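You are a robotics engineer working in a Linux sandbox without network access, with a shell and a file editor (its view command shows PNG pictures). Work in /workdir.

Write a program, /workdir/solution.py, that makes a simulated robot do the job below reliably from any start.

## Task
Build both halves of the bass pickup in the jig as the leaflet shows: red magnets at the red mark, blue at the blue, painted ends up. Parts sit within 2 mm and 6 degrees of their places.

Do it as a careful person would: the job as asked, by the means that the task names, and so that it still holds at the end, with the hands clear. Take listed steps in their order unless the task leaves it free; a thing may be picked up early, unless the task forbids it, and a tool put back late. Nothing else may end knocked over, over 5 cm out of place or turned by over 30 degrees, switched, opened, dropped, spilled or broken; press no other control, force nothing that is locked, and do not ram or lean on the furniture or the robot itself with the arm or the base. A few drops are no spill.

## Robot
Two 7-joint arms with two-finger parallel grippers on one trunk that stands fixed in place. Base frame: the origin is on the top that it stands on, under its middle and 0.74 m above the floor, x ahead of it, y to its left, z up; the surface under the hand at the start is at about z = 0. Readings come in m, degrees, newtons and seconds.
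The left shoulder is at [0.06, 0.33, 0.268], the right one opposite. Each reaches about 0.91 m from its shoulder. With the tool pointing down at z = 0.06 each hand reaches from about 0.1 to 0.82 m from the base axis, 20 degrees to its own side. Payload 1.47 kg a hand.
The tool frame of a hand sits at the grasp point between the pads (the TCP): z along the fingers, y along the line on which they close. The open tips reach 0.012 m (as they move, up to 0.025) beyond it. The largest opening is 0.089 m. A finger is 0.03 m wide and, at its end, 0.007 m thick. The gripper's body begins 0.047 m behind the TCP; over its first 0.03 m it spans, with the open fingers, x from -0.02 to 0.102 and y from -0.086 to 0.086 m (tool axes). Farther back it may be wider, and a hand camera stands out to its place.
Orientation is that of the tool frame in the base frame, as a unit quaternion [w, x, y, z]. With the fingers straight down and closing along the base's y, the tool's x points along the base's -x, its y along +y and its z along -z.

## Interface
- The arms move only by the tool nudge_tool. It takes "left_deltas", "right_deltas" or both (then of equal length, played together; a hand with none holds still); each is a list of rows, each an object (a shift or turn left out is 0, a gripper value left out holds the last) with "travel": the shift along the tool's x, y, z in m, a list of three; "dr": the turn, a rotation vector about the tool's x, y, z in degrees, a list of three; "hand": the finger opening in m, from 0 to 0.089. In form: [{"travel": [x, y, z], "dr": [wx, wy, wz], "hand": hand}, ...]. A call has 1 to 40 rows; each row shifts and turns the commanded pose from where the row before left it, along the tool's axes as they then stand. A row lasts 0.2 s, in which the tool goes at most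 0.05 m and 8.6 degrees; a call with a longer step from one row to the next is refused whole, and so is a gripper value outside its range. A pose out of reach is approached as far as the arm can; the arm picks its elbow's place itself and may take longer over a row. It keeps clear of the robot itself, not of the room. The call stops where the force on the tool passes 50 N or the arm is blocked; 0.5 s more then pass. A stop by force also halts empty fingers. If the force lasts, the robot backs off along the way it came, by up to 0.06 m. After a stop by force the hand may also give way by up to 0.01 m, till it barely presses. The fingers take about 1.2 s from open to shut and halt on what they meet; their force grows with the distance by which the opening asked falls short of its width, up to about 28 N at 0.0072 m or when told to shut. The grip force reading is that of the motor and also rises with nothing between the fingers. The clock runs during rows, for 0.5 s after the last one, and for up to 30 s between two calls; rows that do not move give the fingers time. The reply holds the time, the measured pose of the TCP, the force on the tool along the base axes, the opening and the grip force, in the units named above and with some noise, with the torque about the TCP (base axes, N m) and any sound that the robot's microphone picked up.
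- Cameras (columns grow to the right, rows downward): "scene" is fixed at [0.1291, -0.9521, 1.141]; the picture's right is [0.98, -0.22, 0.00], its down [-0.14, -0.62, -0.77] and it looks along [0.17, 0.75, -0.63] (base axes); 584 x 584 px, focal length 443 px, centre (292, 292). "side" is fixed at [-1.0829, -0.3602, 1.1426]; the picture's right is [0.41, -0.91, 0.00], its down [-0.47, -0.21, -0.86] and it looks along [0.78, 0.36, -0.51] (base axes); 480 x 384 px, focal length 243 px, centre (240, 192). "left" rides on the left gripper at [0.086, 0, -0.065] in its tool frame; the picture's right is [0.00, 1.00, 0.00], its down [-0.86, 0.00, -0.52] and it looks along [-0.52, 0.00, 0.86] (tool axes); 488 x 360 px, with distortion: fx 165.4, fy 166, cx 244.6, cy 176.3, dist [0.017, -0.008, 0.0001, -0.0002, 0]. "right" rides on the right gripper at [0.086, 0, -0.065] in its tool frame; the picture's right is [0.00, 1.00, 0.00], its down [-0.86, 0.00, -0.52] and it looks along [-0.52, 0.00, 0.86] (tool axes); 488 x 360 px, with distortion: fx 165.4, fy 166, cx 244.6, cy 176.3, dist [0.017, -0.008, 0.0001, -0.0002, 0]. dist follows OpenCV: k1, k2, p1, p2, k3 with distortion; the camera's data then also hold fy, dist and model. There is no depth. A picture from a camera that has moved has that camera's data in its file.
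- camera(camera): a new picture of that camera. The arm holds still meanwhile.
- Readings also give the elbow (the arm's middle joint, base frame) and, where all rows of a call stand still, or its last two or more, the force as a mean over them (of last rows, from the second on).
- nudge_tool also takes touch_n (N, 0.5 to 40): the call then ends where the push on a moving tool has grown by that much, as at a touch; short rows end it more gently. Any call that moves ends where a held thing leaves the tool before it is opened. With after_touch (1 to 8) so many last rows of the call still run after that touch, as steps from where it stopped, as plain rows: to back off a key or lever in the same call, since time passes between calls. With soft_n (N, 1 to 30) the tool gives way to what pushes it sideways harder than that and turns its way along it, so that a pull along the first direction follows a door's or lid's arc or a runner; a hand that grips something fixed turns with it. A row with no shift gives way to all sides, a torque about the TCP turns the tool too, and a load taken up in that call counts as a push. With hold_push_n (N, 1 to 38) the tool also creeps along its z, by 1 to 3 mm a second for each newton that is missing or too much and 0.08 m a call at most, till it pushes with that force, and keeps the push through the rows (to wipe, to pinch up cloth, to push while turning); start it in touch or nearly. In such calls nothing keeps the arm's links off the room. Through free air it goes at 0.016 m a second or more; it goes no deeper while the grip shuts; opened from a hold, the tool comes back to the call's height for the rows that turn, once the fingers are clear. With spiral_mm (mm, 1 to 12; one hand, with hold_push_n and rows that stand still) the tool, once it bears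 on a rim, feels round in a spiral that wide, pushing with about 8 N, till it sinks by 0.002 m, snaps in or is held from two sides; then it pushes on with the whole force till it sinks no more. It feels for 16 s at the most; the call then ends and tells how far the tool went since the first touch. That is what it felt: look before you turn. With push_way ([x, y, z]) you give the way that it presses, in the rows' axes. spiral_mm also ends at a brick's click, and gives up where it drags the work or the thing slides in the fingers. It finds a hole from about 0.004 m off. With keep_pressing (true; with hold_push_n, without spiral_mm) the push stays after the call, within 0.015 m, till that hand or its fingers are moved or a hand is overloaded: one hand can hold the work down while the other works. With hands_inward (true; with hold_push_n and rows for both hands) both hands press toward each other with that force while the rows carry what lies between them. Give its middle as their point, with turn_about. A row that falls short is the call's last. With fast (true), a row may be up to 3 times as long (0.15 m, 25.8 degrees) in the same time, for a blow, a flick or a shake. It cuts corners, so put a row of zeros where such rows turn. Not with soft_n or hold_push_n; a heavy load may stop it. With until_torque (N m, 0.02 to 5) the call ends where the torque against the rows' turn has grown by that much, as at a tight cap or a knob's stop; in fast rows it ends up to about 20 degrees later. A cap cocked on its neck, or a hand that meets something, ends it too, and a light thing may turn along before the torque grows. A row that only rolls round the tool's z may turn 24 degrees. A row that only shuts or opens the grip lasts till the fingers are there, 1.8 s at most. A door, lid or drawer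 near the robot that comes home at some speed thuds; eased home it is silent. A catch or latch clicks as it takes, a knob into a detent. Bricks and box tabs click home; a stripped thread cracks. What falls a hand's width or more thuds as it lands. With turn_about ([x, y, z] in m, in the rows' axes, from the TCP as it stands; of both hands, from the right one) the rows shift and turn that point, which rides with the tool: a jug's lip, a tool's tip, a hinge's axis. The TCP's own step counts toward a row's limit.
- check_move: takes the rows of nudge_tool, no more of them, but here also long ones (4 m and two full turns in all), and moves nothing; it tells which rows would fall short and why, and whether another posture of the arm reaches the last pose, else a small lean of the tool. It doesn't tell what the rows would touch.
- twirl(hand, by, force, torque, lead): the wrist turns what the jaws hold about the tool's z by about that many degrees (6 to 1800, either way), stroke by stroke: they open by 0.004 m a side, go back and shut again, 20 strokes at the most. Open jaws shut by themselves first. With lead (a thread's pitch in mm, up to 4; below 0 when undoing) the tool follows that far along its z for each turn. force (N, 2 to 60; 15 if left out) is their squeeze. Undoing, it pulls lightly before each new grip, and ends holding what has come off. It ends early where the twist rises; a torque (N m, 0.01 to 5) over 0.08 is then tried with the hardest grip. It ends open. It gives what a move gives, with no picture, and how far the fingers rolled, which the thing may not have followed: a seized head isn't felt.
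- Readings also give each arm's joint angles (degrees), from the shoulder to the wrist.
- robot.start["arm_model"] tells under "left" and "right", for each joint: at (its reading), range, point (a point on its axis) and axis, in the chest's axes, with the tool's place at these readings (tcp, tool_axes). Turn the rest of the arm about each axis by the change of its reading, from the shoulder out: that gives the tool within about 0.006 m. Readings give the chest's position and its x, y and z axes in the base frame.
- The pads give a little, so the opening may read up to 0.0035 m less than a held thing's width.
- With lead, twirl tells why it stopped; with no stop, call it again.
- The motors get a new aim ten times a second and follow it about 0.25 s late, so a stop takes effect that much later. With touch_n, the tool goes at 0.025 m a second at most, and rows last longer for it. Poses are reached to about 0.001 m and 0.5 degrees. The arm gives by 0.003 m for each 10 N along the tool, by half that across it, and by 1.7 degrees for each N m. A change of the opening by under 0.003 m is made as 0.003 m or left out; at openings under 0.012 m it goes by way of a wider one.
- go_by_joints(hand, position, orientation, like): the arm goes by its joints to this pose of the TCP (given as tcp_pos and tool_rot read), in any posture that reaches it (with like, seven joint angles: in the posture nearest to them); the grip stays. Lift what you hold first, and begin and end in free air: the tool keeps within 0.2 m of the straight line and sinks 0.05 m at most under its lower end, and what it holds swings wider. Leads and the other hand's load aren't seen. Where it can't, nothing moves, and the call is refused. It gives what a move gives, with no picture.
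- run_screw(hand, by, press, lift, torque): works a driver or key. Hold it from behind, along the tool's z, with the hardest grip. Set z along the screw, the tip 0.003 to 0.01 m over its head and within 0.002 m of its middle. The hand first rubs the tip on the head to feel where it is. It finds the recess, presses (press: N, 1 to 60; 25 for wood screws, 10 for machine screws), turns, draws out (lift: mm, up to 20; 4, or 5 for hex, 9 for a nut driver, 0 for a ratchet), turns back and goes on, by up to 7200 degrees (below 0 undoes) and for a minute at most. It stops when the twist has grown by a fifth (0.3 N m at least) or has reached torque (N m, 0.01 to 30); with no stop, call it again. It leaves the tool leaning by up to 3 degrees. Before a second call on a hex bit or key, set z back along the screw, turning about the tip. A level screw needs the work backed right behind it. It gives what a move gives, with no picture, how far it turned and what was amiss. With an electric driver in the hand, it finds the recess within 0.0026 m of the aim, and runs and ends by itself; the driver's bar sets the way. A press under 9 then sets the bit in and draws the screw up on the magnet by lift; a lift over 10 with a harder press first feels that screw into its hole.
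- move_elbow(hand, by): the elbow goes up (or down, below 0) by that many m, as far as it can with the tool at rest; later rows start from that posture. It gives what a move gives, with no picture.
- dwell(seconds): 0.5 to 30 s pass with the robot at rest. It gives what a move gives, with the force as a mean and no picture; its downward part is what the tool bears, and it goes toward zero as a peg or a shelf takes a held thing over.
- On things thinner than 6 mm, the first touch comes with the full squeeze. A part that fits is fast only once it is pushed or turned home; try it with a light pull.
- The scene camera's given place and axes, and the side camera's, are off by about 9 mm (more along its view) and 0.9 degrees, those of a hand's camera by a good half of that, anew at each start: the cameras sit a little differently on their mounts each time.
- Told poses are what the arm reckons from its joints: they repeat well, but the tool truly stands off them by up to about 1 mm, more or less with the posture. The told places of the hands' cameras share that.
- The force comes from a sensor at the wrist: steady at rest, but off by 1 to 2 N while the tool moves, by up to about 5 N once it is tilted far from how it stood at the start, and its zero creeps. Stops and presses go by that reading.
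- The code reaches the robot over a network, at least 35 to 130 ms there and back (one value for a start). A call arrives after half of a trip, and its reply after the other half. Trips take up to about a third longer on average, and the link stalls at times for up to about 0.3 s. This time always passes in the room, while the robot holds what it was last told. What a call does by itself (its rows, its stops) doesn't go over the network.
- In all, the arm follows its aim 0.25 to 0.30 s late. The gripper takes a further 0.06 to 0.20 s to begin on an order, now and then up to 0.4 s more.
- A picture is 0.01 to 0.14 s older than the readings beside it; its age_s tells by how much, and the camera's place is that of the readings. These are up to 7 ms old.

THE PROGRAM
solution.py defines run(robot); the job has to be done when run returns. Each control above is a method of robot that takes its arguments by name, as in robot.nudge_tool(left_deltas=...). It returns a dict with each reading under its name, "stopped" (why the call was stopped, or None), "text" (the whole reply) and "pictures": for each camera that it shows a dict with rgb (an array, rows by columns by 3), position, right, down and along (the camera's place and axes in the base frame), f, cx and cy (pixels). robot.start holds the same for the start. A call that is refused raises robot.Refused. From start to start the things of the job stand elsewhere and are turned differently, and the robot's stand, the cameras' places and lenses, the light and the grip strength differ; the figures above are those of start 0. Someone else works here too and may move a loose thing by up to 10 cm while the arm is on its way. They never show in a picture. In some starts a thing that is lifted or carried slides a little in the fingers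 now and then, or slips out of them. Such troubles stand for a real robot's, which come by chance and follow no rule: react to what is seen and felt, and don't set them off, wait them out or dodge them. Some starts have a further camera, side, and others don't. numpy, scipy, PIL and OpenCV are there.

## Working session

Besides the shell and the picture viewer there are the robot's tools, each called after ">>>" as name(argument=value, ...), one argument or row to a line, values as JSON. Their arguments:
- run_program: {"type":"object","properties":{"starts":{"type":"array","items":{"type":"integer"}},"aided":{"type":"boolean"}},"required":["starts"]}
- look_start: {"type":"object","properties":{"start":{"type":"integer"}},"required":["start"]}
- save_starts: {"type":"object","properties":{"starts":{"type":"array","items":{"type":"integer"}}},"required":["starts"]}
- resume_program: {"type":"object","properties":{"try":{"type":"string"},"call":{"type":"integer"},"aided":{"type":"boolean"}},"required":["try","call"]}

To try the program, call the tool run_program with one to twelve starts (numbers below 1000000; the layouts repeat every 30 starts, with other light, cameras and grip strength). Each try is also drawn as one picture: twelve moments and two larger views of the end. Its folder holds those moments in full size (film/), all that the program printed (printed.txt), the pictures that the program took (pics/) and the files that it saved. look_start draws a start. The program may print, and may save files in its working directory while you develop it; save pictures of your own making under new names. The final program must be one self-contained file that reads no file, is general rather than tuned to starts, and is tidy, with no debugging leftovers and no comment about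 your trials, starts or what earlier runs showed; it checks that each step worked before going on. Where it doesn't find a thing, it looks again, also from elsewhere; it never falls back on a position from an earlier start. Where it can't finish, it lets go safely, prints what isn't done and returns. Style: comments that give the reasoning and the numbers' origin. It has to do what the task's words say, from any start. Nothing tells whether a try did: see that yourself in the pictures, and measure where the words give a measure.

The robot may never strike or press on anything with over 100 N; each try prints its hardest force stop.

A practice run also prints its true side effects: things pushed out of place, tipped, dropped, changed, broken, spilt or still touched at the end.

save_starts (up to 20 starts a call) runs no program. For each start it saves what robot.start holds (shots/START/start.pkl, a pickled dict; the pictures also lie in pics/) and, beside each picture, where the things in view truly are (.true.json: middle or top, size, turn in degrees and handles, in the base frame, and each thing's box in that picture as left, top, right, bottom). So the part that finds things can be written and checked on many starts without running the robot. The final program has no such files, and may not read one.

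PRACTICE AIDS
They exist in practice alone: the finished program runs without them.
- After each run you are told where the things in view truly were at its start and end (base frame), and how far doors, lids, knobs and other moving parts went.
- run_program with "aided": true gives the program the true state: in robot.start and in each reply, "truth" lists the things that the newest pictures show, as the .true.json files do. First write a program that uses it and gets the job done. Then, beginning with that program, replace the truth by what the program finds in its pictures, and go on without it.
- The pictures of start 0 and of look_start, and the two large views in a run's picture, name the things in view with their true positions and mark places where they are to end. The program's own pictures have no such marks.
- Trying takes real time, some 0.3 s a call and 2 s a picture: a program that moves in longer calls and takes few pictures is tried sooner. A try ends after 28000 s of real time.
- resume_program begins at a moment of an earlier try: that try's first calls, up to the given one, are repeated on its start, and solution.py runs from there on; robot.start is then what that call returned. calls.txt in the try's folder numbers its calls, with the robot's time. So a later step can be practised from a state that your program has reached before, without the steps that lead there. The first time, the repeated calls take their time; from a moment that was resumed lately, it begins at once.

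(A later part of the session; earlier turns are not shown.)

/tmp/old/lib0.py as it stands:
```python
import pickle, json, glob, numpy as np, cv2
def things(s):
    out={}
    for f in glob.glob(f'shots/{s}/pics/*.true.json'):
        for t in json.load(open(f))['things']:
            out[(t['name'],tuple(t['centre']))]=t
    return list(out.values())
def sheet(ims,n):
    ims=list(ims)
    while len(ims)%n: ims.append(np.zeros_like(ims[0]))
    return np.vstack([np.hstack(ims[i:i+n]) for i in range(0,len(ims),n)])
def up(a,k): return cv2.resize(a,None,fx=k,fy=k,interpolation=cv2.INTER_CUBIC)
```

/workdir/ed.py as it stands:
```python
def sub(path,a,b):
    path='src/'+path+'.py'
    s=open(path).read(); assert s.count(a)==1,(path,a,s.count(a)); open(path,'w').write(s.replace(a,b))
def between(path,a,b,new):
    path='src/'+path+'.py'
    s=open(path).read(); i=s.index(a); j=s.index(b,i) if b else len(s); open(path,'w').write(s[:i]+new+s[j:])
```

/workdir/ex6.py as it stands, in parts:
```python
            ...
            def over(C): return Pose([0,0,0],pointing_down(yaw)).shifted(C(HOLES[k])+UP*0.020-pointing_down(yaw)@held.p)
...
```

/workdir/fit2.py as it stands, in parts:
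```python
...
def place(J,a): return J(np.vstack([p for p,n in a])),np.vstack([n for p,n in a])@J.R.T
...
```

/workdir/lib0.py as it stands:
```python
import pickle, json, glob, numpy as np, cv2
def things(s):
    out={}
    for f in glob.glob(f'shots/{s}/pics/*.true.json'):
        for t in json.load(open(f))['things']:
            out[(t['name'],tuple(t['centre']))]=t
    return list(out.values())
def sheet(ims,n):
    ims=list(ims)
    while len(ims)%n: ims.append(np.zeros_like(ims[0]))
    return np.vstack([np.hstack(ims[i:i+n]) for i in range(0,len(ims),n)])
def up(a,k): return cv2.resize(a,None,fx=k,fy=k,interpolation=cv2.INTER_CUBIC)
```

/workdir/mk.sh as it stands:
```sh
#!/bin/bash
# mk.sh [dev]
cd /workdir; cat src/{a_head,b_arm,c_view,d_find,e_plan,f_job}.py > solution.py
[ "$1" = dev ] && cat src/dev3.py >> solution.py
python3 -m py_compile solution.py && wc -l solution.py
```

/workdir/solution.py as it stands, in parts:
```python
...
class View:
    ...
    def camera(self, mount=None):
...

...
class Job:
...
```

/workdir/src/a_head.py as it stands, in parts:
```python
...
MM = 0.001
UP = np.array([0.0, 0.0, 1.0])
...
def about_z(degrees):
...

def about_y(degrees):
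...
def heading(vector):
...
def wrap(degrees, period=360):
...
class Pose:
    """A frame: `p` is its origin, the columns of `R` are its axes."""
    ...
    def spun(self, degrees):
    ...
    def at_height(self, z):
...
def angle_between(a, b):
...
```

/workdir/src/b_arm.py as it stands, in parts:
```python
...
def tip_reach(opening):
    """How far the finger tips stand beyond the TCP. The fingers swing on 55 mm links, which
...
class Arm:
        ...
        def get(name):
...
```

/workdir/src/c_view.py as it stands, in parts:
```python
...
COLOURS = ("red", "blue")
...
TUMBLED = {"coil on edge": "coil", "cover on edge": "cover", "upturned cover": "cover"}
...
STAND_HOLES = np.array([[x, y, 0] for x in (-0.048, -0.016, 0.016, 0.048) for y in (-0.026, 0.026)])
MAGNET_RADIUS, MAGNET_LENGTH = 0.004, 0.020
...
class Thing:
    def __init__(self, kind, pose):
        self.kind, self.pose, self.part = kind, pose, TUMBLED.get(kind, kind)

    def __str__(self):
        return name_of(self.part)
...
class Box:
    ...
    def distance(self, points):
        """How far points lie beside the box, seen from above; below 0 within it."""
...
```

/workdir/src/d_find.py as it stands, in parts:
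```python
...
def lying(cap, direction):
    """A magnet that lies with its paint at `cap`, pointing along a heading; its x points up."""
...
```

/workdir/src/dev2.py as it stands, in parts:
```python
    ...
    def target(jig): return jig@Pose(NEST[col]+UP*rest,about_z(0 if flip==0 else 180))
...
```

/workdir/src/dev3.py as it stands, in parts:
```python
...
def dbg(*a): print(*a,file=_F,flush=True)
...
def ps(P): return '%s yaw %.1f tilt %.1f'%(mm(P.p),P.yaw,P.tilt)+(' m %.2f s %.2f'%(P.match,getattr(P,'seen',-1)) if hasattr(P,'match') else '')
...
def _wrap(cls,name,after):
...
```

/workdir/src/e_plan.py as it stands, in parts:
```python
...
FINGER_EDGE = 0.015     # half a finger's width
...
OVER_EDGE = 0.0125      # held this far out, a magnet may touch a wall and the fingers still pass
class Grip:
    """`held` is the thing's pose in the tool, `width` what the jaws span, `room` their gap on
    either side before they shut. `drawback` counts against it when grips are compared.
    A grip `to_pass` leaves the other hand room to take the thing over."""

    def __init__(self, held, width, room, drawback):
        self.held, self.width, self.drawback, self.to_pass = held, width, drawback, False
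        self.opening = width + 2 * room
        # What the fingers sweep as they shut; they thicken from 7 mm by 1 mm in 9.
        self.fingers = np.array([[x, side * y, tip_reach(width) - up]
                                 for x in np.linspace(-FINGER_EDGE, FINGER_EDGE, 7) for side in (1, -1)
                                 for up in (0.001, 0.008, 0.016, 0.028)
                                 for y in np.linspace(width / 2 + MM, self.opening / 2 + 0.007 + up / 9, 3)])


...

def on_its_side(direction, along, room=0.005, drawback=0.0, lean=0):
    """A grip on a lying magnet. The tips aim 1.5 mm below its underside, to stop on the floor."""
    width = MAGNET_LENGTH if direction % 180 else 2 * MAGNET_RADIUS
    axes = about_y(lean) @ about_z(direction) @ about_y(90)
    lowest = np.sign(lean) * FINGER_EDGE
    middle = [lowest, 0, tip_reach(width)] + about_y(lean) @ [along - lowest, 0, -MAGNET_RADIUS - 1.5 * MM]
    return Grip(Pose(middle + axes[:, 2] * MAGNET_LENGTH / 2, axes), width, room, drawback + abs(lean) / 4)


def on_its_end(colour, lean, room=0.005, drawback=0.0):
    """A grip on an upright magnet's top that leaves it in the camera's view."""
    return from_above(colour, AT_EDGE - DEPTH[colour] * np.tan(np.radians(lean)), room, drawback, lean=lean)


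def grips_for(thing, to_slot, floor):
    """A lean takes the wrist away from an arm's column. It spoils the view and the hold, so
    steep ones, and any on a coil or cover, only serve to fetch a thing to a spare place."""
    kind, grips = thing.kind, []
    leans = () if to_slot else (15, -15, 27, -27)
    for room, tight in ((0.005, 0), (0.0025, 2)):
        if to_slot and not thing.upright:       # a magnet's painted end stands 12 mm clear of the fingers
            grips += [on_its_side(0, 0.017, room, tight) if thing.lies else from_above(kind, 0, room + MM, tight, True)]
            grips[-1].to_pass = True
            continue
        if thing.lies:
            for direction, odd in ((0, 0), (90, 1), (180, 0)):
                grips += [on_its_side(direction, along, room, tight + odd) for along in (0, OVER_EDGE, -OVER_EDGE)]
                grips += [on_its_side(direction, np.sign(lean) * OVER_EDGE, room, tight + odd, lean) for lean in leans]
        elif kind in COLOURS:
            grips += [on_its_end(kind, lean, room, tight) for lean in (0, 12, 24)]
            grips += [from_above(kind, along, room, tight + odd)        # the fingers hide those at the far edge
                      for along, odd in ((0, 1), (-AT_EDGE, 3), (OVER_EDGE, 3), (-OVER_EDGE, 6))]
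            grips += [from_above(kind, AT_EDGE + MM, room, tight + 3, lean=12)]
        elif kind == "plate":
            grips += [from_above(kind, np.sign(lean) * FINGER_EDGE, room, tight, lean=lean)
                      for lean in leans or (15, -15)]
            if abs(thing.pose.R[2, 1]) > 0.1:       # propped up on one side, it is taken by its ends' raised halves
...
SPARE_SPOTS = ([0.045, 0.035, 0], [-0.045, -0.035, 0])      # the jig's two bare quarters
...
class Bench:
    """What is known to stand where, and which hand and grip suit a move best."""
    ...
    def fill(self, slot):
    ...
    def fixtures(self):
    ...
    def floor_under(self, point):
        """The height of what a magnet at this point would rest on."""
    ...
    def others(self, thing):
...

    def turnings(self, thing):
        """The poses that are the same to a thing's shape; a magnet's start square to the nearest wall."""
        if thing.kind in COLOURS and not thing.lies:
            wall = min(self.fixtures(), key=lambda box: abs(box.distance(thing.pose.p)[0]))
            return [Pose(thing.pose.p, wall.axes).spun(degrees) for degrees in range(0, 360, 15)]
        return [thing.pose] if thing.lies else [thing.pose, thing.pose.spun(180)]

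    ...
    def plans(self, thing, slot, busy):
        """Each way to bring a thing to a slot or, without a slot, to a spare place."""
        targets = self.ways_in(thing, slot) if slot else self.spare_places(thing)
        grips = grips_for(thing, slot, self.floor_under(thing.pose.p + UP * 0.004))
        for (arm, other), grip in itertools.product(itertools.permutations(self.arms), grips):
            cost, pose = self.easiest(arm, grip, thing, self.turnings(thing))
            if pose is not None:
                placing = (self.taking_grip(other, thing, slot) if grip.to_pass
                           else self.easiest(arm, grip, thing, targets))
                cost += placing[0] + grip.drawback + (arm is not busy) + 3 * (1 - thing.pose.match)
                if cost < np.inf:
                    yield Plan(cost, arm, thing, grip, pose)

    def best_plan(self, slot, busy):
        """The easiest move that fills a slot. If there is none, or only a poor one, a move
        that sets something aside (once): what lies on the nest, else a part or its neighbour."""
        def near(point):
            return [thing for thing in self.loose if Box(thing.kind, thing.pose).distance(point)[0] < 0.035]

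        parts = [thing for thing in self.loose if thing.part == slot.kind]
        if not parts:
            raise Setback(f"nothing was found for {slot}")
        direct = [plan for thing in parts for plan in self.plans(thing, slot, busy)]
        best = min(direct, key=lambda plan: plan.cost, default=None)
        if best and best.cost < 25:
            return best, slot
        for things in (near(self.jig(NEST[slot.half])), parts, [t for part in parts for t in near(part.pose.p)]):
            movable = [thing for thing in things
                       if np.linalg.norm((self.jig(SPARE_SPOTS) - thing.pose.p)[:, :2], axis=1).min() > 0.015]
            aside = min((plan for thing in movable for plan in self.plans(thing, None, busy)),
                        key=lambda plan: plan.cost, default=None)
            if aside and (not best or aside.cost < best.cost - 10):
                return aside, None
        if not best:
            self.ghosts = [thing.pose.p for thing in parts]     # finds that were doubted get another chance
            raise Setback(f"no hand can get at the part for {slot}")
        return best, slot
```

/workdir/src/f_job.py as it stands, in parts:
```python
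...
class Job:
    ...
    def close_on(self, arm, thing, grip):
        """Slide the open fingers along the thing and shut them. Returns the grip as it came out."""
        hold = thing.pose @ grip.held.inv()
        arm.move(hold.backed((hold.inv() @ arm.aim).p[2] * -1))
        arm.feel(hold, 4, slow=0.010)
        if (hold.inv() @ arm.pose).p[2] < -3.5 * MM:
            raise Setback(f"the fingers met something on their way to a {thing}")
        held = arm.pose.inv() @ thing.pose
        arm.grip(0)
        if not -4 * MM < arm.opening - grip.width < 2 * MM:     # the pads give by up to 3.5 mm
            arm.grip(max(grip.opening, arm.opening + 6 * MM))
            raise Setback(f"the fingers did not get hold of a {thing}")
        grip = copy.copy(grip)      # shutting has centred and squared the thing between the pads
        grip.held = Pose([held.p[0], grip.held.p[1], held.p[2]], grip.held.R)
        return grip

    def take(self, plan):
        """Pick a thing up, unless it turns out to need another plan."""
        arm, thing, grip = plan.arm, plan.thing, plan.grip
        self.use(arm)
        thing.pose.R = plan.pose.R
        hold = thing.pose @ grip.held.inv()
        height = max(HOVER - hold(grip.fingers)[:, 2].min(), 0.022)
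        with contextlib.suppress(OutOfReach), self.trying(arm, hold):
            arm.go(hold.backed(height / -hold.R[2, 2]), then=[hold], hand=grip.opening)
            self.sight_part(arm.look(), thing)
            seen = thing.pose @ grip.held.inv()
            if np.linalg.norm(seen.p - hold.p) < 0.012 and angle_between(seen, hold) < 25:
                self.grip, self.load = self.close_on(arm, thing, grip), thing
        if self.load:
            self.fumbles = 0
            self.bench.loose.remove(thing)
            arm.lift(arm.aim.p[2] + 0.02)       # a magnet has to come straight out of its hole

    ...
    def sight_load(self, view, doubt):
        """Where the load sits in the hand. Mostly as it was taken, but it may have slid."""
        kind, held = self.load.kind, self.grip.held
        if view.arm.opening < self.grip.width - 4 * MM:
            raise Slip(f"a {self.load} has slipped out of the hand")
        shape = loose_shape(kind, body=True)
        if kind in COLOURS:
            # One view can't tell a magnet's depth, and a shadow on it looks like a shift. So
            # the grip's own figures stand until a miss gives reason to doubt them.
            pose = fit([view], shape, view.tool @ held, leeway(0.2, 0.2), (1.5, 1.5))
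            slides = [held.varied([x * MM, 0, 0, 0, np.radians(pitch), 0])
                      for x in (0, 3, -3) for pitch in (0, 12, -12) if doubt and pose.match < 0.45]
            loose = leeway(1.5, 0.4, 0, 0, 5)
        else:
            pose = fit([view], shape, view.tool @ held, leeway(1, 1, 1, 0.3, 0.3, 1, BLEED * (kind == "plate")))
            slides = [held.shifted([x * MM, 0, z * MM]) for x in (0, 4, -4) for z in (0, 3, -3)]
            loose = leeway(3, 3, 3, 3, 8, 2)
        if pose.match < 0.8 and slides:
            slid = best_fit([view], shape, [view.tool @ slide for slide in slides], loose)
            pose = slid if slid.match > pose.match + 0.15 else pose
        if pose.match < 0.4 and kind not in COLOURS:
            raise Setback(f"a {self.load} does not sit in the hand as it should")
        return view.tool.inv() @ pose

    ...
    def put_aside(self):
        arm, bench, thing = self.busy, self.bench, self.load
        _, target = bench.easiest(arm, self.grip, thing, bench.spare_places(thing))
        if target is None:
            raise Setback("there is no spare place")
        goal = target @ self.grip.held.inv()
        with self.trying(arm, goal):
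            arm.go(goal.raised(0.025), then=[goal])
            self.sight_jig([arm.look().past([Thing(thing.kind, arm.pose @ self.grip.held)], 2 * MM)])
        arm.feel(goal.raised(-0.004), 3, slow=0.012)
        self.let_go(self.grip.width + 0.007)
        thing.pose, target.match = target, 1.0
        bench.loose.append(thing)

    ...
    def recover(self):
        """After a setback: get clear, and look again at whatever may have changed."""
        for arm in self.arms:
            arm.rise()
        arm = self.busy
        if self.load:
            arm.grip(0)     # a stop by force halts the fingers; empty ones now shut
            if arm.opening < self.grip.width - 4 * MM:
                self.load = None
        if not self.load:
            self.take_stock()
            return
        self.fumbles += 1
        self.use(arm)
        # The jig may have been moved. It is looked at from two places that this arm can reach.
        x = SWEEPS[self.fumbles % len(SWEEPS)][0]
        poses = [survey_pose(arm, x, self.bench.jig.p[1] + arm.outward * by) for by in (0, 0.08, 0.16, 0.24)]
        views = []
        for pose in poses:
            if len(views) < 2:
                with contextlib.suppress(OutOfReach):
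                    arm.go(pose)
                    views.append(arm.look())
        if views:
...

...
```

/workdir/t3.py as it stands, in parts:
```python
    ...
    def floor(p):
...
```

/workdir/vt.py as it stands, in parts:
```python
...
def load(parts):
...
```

```bash
cd /workdir && cat > t43.py <<'E'
# Monte Carlo: can a fallen magnet be got at?
from vt import *
import time,sys
G=load(['a_head','b_arm','c_view','d_find','e_plan']); globals().update(G)
st=pickle.load(open('shots/0/start.pkl','rb'))
class RR: start=st
NAMES={'plate':'plate','coil':'wound','cover':'cover','red':'north','blue':'south'}
def allthings(s):
    T={}
    for t in things(s): T[(t['name'],tuple(np.round(t['centre'],2)))]=t
    return list(T.values())
def setup(s):
    T=allthings(s); arms=[Arm(RR,'left'),Arm(RR,'right')]; B=Bench(arms)
    j=[t for t in T if 'jig' in t['name']][0]; B.jig=Pose([*j['centre'][:2],.018],about_z(j['yaw']))
    ins=[t['centre'] for t in T if 'pole' in t['name'] and abs(t['centre'][2]-.022)<.002]
    B.stand=min((Pose([x,y,.018],about_z(90)) for x in(.26,.31) for y in np.arange(-.5,-.2,.05)),key=lambda P:sum(np.linalg.norm((P(STAND_HOLES)-c)[:,:2],axis=1).min() for c in ins))
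    B.board=Pose(np.mean([t['centre'] for t in T if 'plate' in t['name']],0)+[.066,0,0]).at_height(.008)
    for t in T:
        if 'cover' in t['name']:
            P=Pose(np.array(t['centre'])+UP*.007,about_z(t['yaw'])); P.match=1; B.loose.append(Thing('cover',P))
    for sl in B.slots[:7]: B.fill(sl)
    return B
def drop(B,rng):
    boxes=B.fixtures()+B.others(None)
    def rest(c,a):
        pts=np.array([[x,y,0] for x in(-.01,-.005,0,.005,.01) for y in(-.004,0,.004)])@about_z(a).T+c
        h=np.array([max([0]+[b.top for b in boxes if b.distance(p)[0]<0]) for p in pts]); return h[7],h.max()
    while True:
        t=rng.uniform(-.3,1.2); c=B.jig.p*(1-t)+B.stand.p*t+rng.normal(0,.04,3); c[2]=0; a=rng.uniform(0,360)
        f,m=rest(c,a)
        if m>f or f>.02: continue
        way=about_z(a)[:,1]*.002
        for _ in range(int(rng.exponential(15))):
            f2,m2=rest(c+way,a)
            if m2>f: break
            c=c+way; f=min(f,m2)
        f,m=rest(c,a)
        if m>f: continue
        c[2]=f+.004; P=lying(c+about_z(a)[:,0]*.00725,a); P.match=1; return Thing('red',P)
if __name__=='__main__':
    res=[]
    for s in map(int,sys.argv[2:]):
        B=setup(s); rng=np.random.default_rng(s); out=[]
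        for k in range(12):
            th=drop(B,rng); B.loose.append(th); c=th.pose([0,0,-.01])
            try:
                plan,sl=B.best_plan(B.slots[7],B.arms[0]); r=('D' if sl else 'A' if plan.thing is th else 'O')+'%.0f'%plan.cost; cost=plan.cost
            except Setback as e: r='XX'; cost=99
            out.append(r); B.loose.remove(th); res.append((s,k,c,th.pose.R[:,2],r,cost))
        print(s,' '.join(out),flush=True)
    pickle.dump(res,open(sys.argv[1],'wb'))
E
(python3 t43.py v/mc_a.pkl $(seq 0 14) > v/mc_a.txt &  python3 t43.py v/mc_b.pkl $(seq 15 29) > v/mc_b.txt; wait); cat v/mc_a.txt v/mc_b.txt
```

```text
0 D2 D2 D2 A3 D2 D2 D7 A1 D2 D13 A5 A14
1 D1 D1 A5 A3 D1 A1 D15 D0 A4 D9 XX D6
2 D3 A20 A26 A8 D1 D1 D2 D1 A2 XX XX A13
3 D1 XX A2 D2 A18 D2 D37 D1 D2 D2 D21 D3
4 D0 D1 A8 D23 D0 A10 D1 A7 D1 A5 D1 D1
5 D6 D1 D8 D3 D2 D2 A6 D3 A0 D1 D2 D2
6 D2 A8 D0 A25 A0 XX XX D2 A9 A5 D1 XX
7 A1 XX D1 D0 XX D1 A30 XX D0 A18 D1 D0
8 A9 D0 D0 XX D0 A6 D2 D23 D1 A18 D4 D21
9 D1 A1 A10 XX A8 D1 A12 D1 A14 D2 A1 A1
10 D1 D1 XX D0 D9 A2 D2 A0 D2 D7 D14 A2
11 XX D1 XX D1 XX XX D0 D1 A11 D3 D6 A12
12 A1 D12 D1 D4 D0 D4 D1 XX A10 D2 D1 D1
13 D2 D2 D1 D5 D1 D0 D1 D1 A0 D8 D0 D2
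14 D0 D1 D3 D8 D10 A4 A5 D1 A2 D0 D0 D1
15 D0 D1 D1 A5 D1 D1 A6 A9 A0 D12 XX D1
16 D0 D0 D1 A23 D1 D2 XX D3 A4 A3 A2 D0
17 D2 D7 D22 D0 A12 A2 A11 XX D0 D1 A2 D1
18 D1 D1 D0 D0 D1 D1 A0 D0 A2 A26 D3 D1
19 D3 D1 A21 D1 D2 A0 D12 A7 D0 D12 A8 D1
20 D6 A2 D1 A12 A1 D2 D2 D6 D4 D2 D11 A9
21 D9 A12 A9 D0 D0 D1 A5 D1 D3 A16 A0 D10
22 D5 XX D7 D0 D1 D1 D21 D1 A4 A2 D2 A6
23 D7 D0 D0 D1 D2 A14 D24 D0 D1 A10 D1 D1
24 XX A16 D1 A6 XX D8 D1 D1 A17 D15 D5 D1
25 A8 D7 D6 XX XX A0 XX XX A0 D11 A0 A20
26 D1 A1 D1 D1 D12 D0 D3 D4 A2 A13 D1 D1
27 D1 A0 D0 D1 D1 D7 D1 D1 XX D0 D0 D0
28 D1 XX D1 A11 D0 A26 D1 D0 D0 D19 D0 D4
29 D1 D2 D1 A0 A2 D2 D1 D2 D1 D0 A3 D1
```

```bash
cd /workdir && cat > t44.py <<'E'
from t43 import *
res=pickle.load(open('v/mc_a.pkl','rb'))+pickle.load(open('v/mc_b.pkl','rb'))
bad=[r for r in res if r[5]>=float(sys.argv[1])]; ims=[]
print(len(bad),'of',len(res))
for s,k,c,d,r,cost in bad:
    B=setup(s); im=np.full((260,260,3),235,np.uint8)
    def px(p): p=np.atleast_2d(p); return np.round(np.c_[130-(p[:,1]-c[1])*1300,130-(p[:,0]-c[0])*1300]*8).astype(np.int32)
    for b in sorted(B.fixtures()+B.others(None),key=lambda b:b.top):
        q=np.array([[b.low[0],b.low[1],0],[b.high[0],b.low[1],0],[b.high[0],b.high[1],0],[b.low[0],b.high[1],0]])@b.axes.T
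        g=int(220-b.top*4500); cv2.fillPoly(im,[px(q)],(g,g,g),cv2.LINE_AA,3)
    for a in B.arms: cv2.circle(im,tuple(px([*a.column,0])[0]),int(.06*1300*8),(200,120,0),2,cv2.LINE_AA,3)
    cv2.line(im,tuple(px(c+d*.007)[0]),tuple(px(c-d*.007)[0]),(255,150,0),9,cv2.LINE_AA,3); cv2.circle(im,tuple(px(c+d*.007)[0]),40,(0,0,255),-1,cv2.LINE_AA,3)
    cv2.putText(im,'%d/%d %s z%.0f x%.0f y%.0f'%(s,k,r,c[2]*1000,c[0]*1000,c[1]*1000),(3,14),0,.45,(0,0,200),1); cv2.rectangle(im,(0,0),(259,259),(0,0,0),1); ims.append(im)
while len(ims)%7: ims.append(ims[0]*0)
cv2.imwrite('v/g.png',np.vstack([np.hstack(ims[i:i+7]) for i in range(0,len(ims),7)]))
E
python3 t44.py 20
```

```text
45 of 360
```

View /workdir/v/g.png

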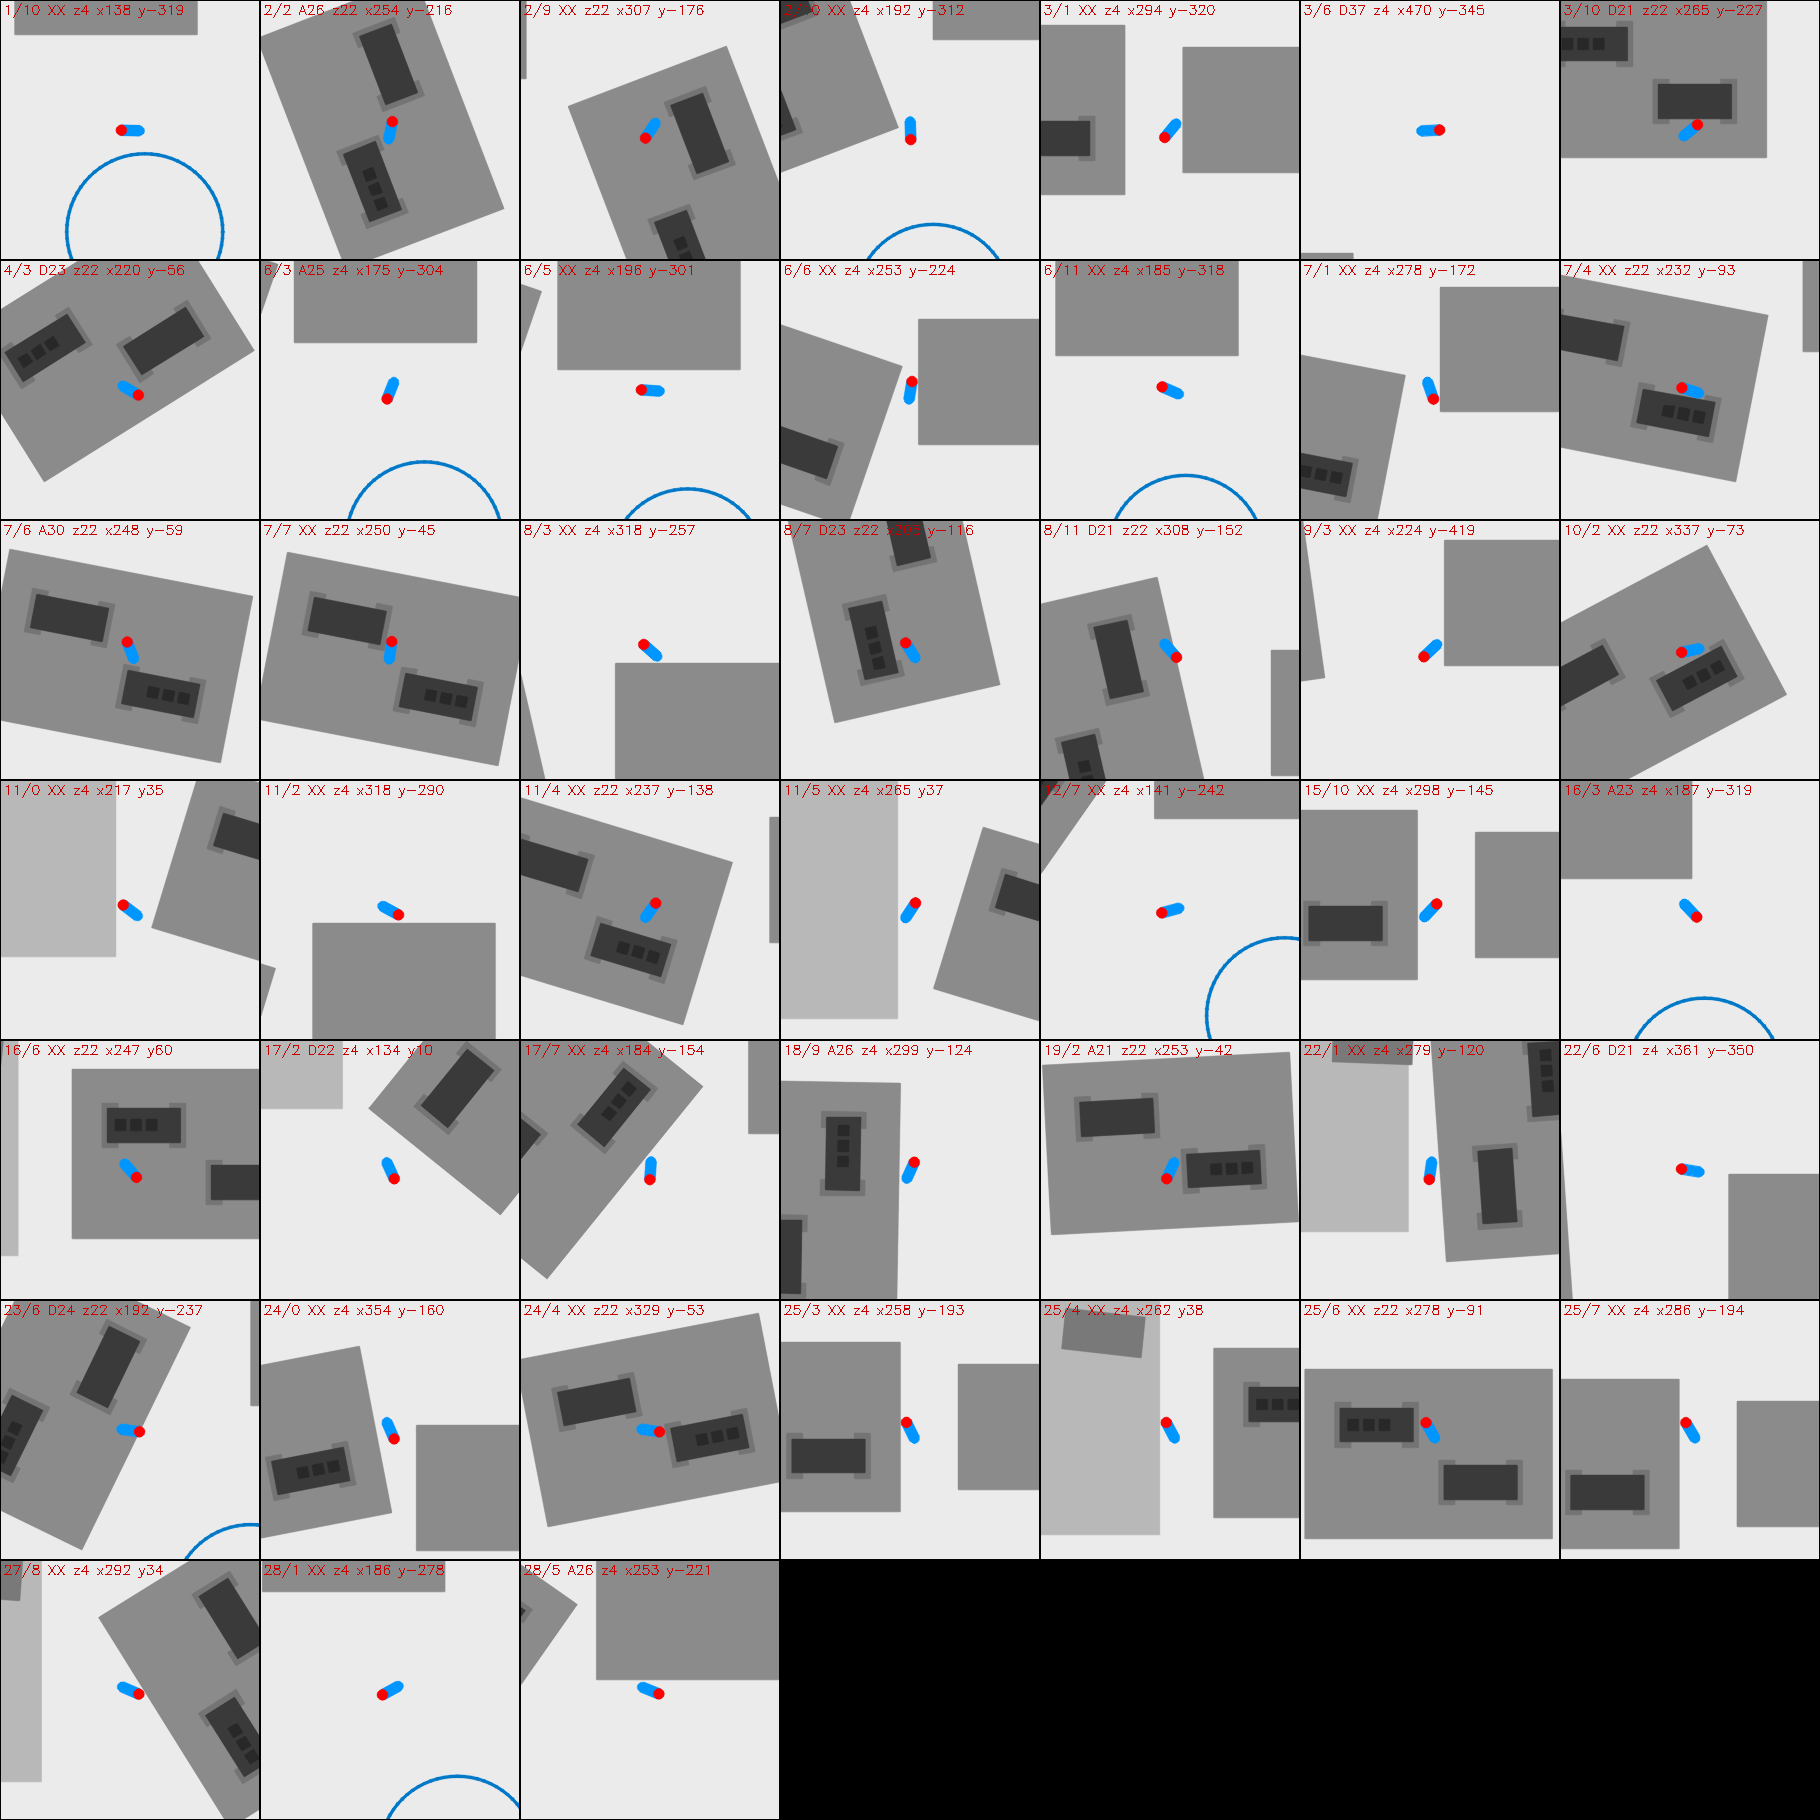

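```bash
cd /workdir && python3 - <<'E'
from ed import *
sub('e_plan','''    A grip `to_pass` leaves the other hand room to take the thing over."""

    def __init__(self, held, width, room, drawback):
        self.held, self.width, self.drawback, self.to_pass = held, width, drawback, False
        self.opening = width + 2 * room
''','''    A grip `to_pass` leaves the other hand room to take the thing over."""

    def __init__(self, held, width, room, drawback):
        self.held, self.width, self.drawback, self.to_pass = held, width, drawback, False
        self.opening = width + 2 * room
        self.empty = width - 4 * MM     # the pads give by up to 3.5 mm; jaws that shut further hold nothing
''')
between('e_plan','def on_its_side(','def on_its_end(','''def on_its_side(direction, along, room=0.005, drawback=0.0, lean=0):
    """A grip on a lying magnet. The tips aim 1.5 mm below its underside, to stop on the floor.
    One that lies aslant is held by its rims, or else the jaws turn it square."""
    width = abs(about_z(direction)[1, :2]) @ [MAGNET_LENGTH, 2 * MAGNET_RADIUS]
    axes = about_y(lean) @ about_z(direction) @ about_y(90)
    lowest = np.sign(lean) * FINGER_EDGE
    middle = [lowest, 0, tip_reach(width)] + about_y(lean) @ [along - lowest, 0, -MAGNET_RADIUS - 1.5 * MM]
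    grip = Grip(Pose(middle + axes[:, 2] * MAGNET_LENGTH / 2, axes), width, room, drawback + abs(lean) / 4)
    grip.empty += 2 * MAGNET_RADIUS - width
    return grip


''')
sub('e_plan','''def grips_for(thing, to_slot, floor):
    """A lean takes the wrist away from an arm's column. It spoils the view and the hold, so
    steep ones, and any on a coil or cover, only serve to fetch a thing to a spare place."""''','''def grips_for(thing, to_slot, floor, wall):
    """A lean takes the wrist away from an arm's column, and a finger's corner into a gap. It spoils
    the view and the hold, so steep ones, and any on a coil or cover, only serve to fetch a thing
    to a spare place. So do grips that are square to the nearest wall, but not to a magnet."""''')
sub('e_plan','''            for direction, odd in ((0, 0), (90, 1), (180, 0)):
                grips += [on_its_side(direction, along, room, tight + odd) for along in (0, OVER_EDGE, -OVER_EDGE)]
                grips += [on_its_side(direction, np.sign(lean) * OVER_EDGE, room, tight + odd, lean) for lean in leans]
''','''            slant = wrap(heading(wall.axes[:, 0]) - heading(thing.pose.R[:, 2]), 90)
            for quarter, skew in itertools.product(range(4), (0, slant)):
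                direction, odd = 90 * quarter + skew, tight + quarter % 2 + abs(skew) / 10
                grips += [on_its_side(direction, along, room, odd + 100 * abs(along))
                          for along in (0, 0.007, -0.007, OVER_EDGE, -OVER_EDGE)]
                grips += [on_its_side(direction, np.sign(lean) * OVER_EDGE, room, odd, lean) for lean in leans]
''')
sub('e_plan','''    def turnings(self, thing):
        """The poses that are the same to a thing's shape; a magnet's start square to the nearest wall."""
        if thing.kind in COLOURS and not thing.lies:
            wall = min(self.fixtures(), key=lambda box: abs(box.distance(thing.pose.p)[0]))
            return [Pose(thing.pose.p, wall.axes).spun(degrees) for degrees in range(0, 360, 15)]
''','''    def nearest_wall(self, thing):
        return min(self.fixtures(), key=lambda box: abs(box.distance(thing.pose.p)[0]))

    def turnings(self, thing):
        """The poses that are the same to a thing's shape; a magnet's start square to the nearest wall."""
        if thing.kind in COLOURS and not thing.lies:
            square = Pose(thing.pose.p, self.nearest_wall(thing).axes)
            return [square.spun(degrees) for degrees in range(0, 360, 15)]
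''')
sub('e_plan','''self.floor_under(thing.pose.p + UP * 0.004))''','''self.floor_under(thing.pose.p + UP * 0.004), self.nearest_wall(thing))''')
sub('e_plan','''            movable = [thing for thing in things
                       if np.linalg.norm((self.jig(SPARE_SPOTS) - thing.pose.p)[:, :2], axis=1).min() > 0.015]
            aside = min((plan for thing in movable for plan in self.plans(thing, None, busy)),
''','''            aside = min((plan for thing in things if not thing.set_aside for plan in self.plans(thing, None, busy)),
''')
sub('c_view','''        self.kind, self.pose, self.part = kind, pose, TUMBLED.get(kind, kind)
''','''        self.kind, self.pose, self.part = kind, pose, TUMBLED.get(kind, kind)
        self.set_aside = False
''')
sub('f_job','''        thing.pose, target.match = target, 1.0
''','''        thing.pose, thing.set_aside, target.match = target, True, 1.0
''')
sub('f_job','''        if not -4 * MM < arm.opening - grip.width < 2 * MM:     # the pads give by up to 3.5 mm
''','''        if not grip.empty < arm.opening < grip.width + 2 * MM:
''')
sub('f_job','''        if view.arm.opening < self.grip.width - 4 * MM:''','''        if view.arm.opening < self.grip.empty:''')
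sub('f_job','''            if arm.opening < self.grip.width - 4 * MM:''','''            if arm.opening < self.grip.empty:''')
sub('f_job','''            if np.linalg.norm(seen.p - hold.p) < 0.012 and angle_between(seen, hold) < 25:
''','''            # Which grips fit between a lying magnet and a wall depends closely on the angle between them.
            if np.linalg.norm(seen.p - hold.p) < 0.012 and angle_between(seen, hold) < (8 if thing.lies else 25):
''')
E
time (python3 t43.py v/mc_a.pkl $(seq 0 14) > v/mc_a.txt &  python3 t43.py v/mc_b.pkl $(seq 15 29) > v/mc_b.txt; wait); cat v/mc_a.txt v/mc_b.txt; python3 t44.py 17
```

```text
0 D2 D2 D2 A4 D2 D2 D7 A1 D2 D13 A7 A12
1 D1 D1 A6 A4 D1 A3 D15 D0 A4 D9 A26 D6
2 D3 A18 A27 A5 D1 D1 D2 D1 A3 A1 A24 A4
3 D1 A7 A2 D2 A6 D2 D37 D1 D2 D2 D21 D3
4 D0 D1 A6 D23 D0 A4 D1 A4 D1 A6 D1 D1
5 D6 D1 D8 D3 D2 D2 A6 D3 A0 D1 D2 D2
6 D2 A3 D0 A8 A1 A6 XX D2 A4 A5 D1 A8
7 A2 A18 D1 D0 A19 D1 A16 XX D0 A4 D1 D0
8 A5 D0 D0 A6 D0 A6 D2 D23 D1 A5 D4 D21
9 D1 A2 A9 A10 A7 D1 A10 D1 A7 D2 A2 A1
10 D1 D1 A9 D0 D9 A2 D2 A1 D2 D7 D14 A3
11 A18 D1 A6 D1 A1 A10 D0 D1 A12 D3 D6 A12
12 A2 D12 D1 D4 D0 D4 D1 A23 A10 D2 D1 D1
13 D2 D2 D1 D5 D1 D0 D1 D1 A1 D8 D0 D2
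14 D0 D1 D3 D8 D10 A4 A2 D1 A3 D0 D0 D1
15 D0 D1 D1 A5 D1 D1 A6 A4 A0 D12 A7 D1
16 D0 D0 D1 A10 D1 D2 A1 D3 A4 A2 A2 D0
17 D2 D7 D22 D0 A12 A2 A8 A6 D0 D1 A2 D1
18 D1 D1 D0 D0 D1 D1 A1 D0 A3 A5 D3 D1
19 D3 D1 A7 D1 D2 A1 D12 A7 D0 D12 A4 D1
20 D6 A3 D1 A10 A3 D2 D2 D6 D4 D2 D11 A5
21 D9 A12 A7 D0 D0 D1 A6 D1 D3 A4 A2 D10
22 D5 XX D7 D0 D1 D1 D21 D1 A5 A1 D2 A5
23 D7 D0 D0 D1 D2 A15 D24 D0 D1 A7 D1 D1
24 XX A10 D1 A6 A33 D8 D1 D1 A17 D15 D5 D1
25 A9 D7 D6 A5 A5 A1 A11 A6 A1 D11 A0 A7
26 D1 A3 D1 D1 D12 D0 D3 D4 A3 A2 D1 D1
27 D1 A2 D0 D1 D1 D7 D1 D1 A6 D0 D0 D0
28 D1 A6 D1 A5 D0 A5 D1 D0 D0 D19 D0 D4
29 D1 D2 D1 A0 A3 D2 D1 D2 D1 D0 A3 D1
22 of 360
real	1m12.466s
user	2m22.707s
sys	0m0.101s
```

View /workdir/v/g.png

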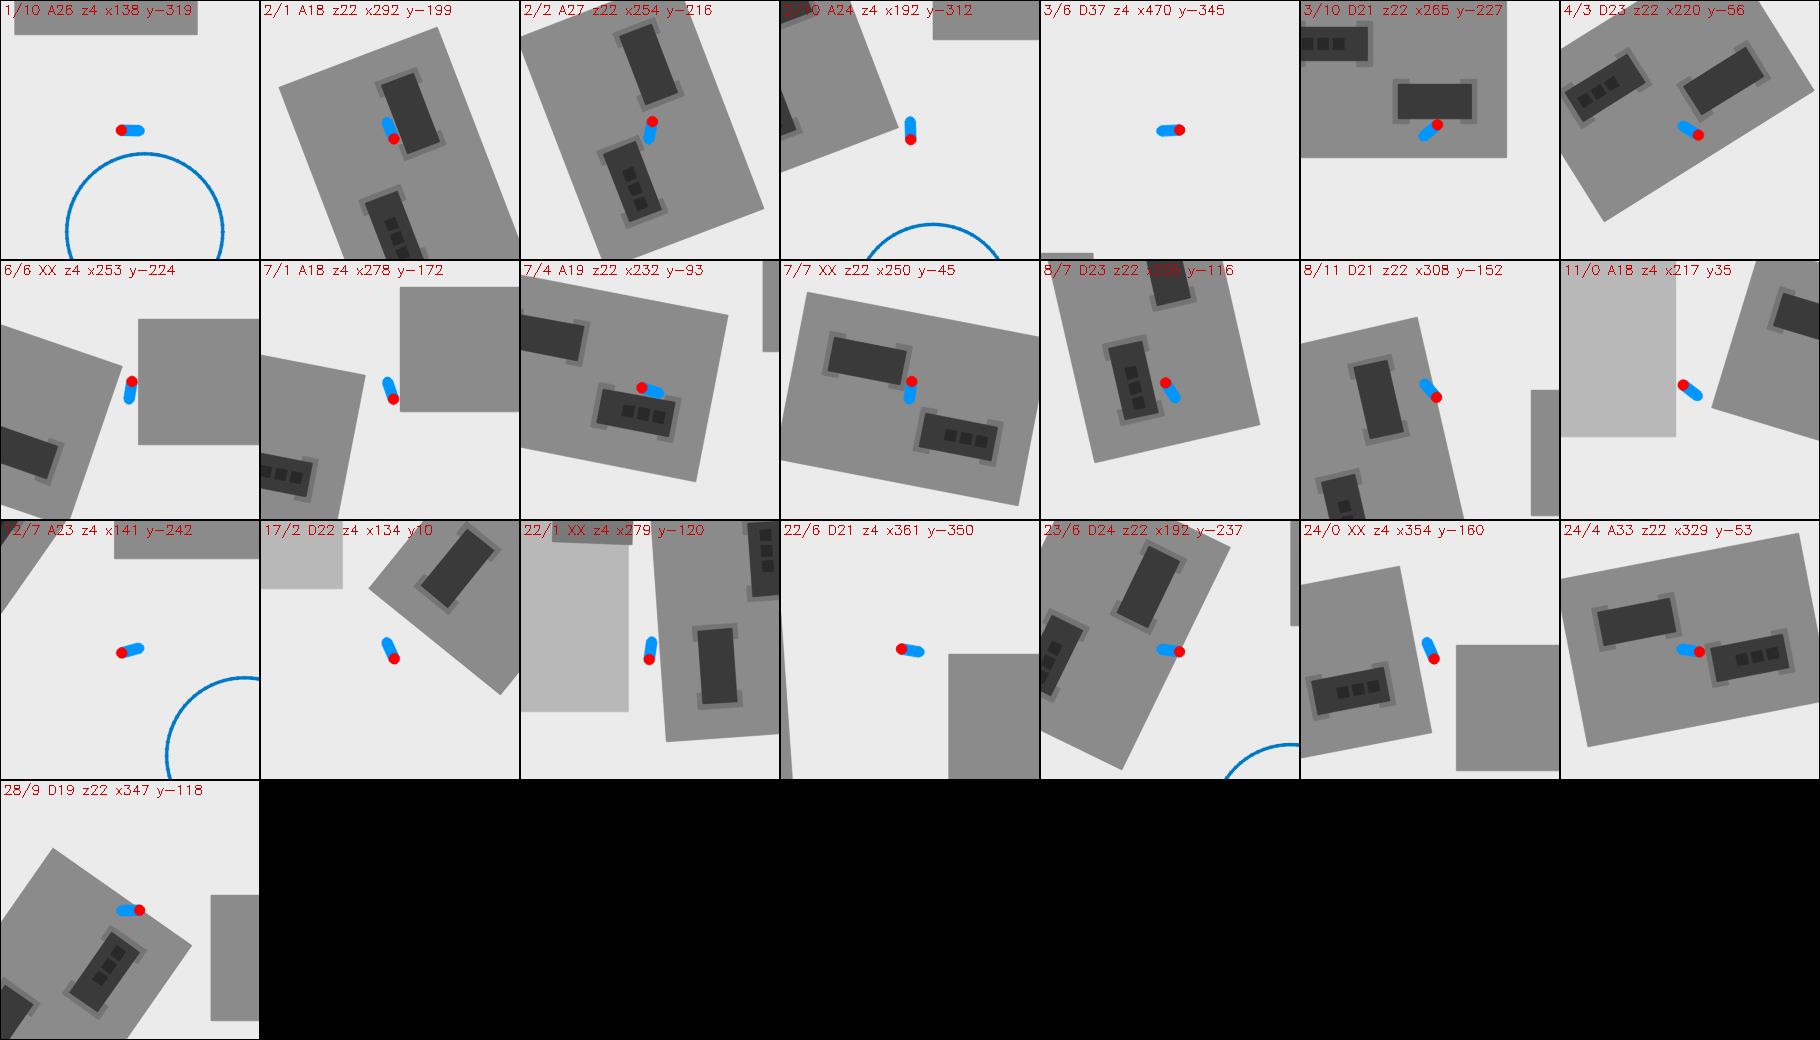

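```bash
cd /workdir && tail -32 runs/044_start83/solution.py | cut -c1-220; sed -n 318,345p runs/045_start81/calls.txt; python3 t5b.py > v/t5_c.txt 2>&1; diff <(sed 's/ t [0-9.]*$//' v/t5_v2.txt) <(sed 's/ t [0-9.]*$//' v/t5_c.txt)
```

```text
            if o['stopped'] and 'changed by as much' not in o['stopped']: dbg('    STOP',o['stopped'][:200],'t',o['clock'])
            return o
        return g
def _i(s,r): _init(s,_P(r)); _S['job']=s
Job.__init__=_i
_run=run
def run(robot):
    try: _run(robot)
    except Exception: dbg(traceback.format_exc()); print(traceback.format_exc())
    pickle.dump(LOG,open('log.pkl','wb')); dbg('END real %.0f'%(time.time()-_T0))

PATIENCE=5
_adv=Job.advance
def _a(s,slot):
    if slot.kind not in ('plate',): raise RuntimeError('plates done')
    _adv(s,slot)
Job.advance=_a
_run2=run
def run(robot):
    st=pickle.load(open('/workdir/shots/83/start.pkl','rb'))
    new=dict(robot.start); 
    for k in('arm_model','chest position','chest axes'): new[k]=st[k]
    new['pictures']={s:robot.camera(camera=s)['pictures'][s] for s in('left','right')}
    class R:
        start=new
        def __getattr__(s,n): return getattr(robot,n)
    _j=Job.__init__
    def ji(s,r):
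        _j(s,r); s.bench.slots[0].filled=s.bench.slots[0].tried=True
        for a in s.arms: a.eye=np.array([.086,0,-.065])
    Job.__init__=ji
    _run2(R())
318 340.4 s camera
319 341.3 s nudge_tool
320 344.0 s nudge_tool
321 345.4 s nudge_tool
322 346.7 s nudge_tool
323 346.7 s check_move
324 347.7 s nudge_tool
325 349.3 s go_by_joints
326 350.1 s nudge_tool
327 354.3 s go_by_joints
328 354.3 s check_move
329 356.4 s nudge_tool
330 356.4 s camera
331 357.7 s go_by_joints
332 357.8 s check_move
333 358.6 s nudge_tool
334 358.7 s camera
335 360.3 s go_by_joints
336 360.4 s check_move
337 361.2 s nudge_tool
338 361.3 s camera
339 362.9 s go_by_joints
340 363.0 s check_move
341 363.8 s nudge_tool
342 363.8 s camera
343 366.9 s go_by_joints
344 366.9 s check_move
345 367.8 s nudge_tool
5c5
< 4 L1 L1 L1 L1 L0 L0 R1 L!7(1) L~0 L0 L0 L~1 R8(3) L3 L4 leaf 1000
---
> 4 L1 L1 L1 L1 L0 L0 R1 L!5(1) L~1 L0 L0 L~1 R8(3) L3 L4 leaf 1000
13c13
< 12 L0 R1 R0 R1 R0 L1 R!1(0) R~1 -- R0 L~1 L4 R!12(4) R~0 R1 R2 leaf 42
---
> 12 L0 R1 R0 R1 R0 L1 R!2(0) R~1 -- R0 L~1 L4 R!11(5) R~0 R1 R2 leaf 42
19c19
< 17 L0 R1 R0 R0 R0 R0 L1 L8(6) L9(3) L10(3) L17(3) R!1(0) R~1 R1 R2 leaf 54
---
> 17 L0 R1 R0 R0 R0 R0 L1 L8(6) L9(3) L10(3) L17(3) R!2(1) R~1 R1 R2 leaf 54
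25c25
< 23 L0 L0 L0 L1 R1 R4(3) R4(3) -- R3 R!0(0) R~0 -- -- R1 L2 leaf 56
---
> 23 L0 L0 L0 L1 R1 R4(3) R4(3) -- R3 R!1(0) R~0 -- -- R1 L2 leaf 56
```

>>> save_starts(
  starts=[81],
)

```text
shots/81: start.pkl, pics/000_scene.true.json, pics/000_right.true.json, pics/000_left.true.json, pics/000_side.true.json
```

```bash
cd /workdir && cat > src/probe81.py <<'E'

PATIENCE=5
_adv=Job.advance
def _a(s,slot):
    if slot.kind=='blue': raise RuntimeError('reds done')
    _adv(s,slot)
Job.advance=_a
_wrap(Job,'take_stock',lambda s,r:dbg('  board',s.bench.board and ps(s.bench.board)))
_run2=run
def run(robot):
    st=pickle.load(open('/workdir/shots/81/start.pkl','rb'))
    new=dict(robot.start); 
    for k in('arm_model','chest position','chest axes'): new[k]=st[k]
    new['pictures']={s:robot.camera(camera=s)['pictures'][s] for s in('left','right')}
    class R:
        start=new
        def __getattr__(s,n): return getattr(robot,n)
    _j=Job.__init__
    def ji(s,r):
        _j(s,r); s.busy=s.arms[1]
        for sl in s.bench.slots[:7]: s.bench.fill(sl); sl.tried=True
        for a in s.arms: a.eye=np.array([.086,0,-.065])
    Job.__init__=ji
    _run2(R())
E
./mk.sh dev; cat src/probe81.py >> solution.py
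```

```text
1919 solution.py
```

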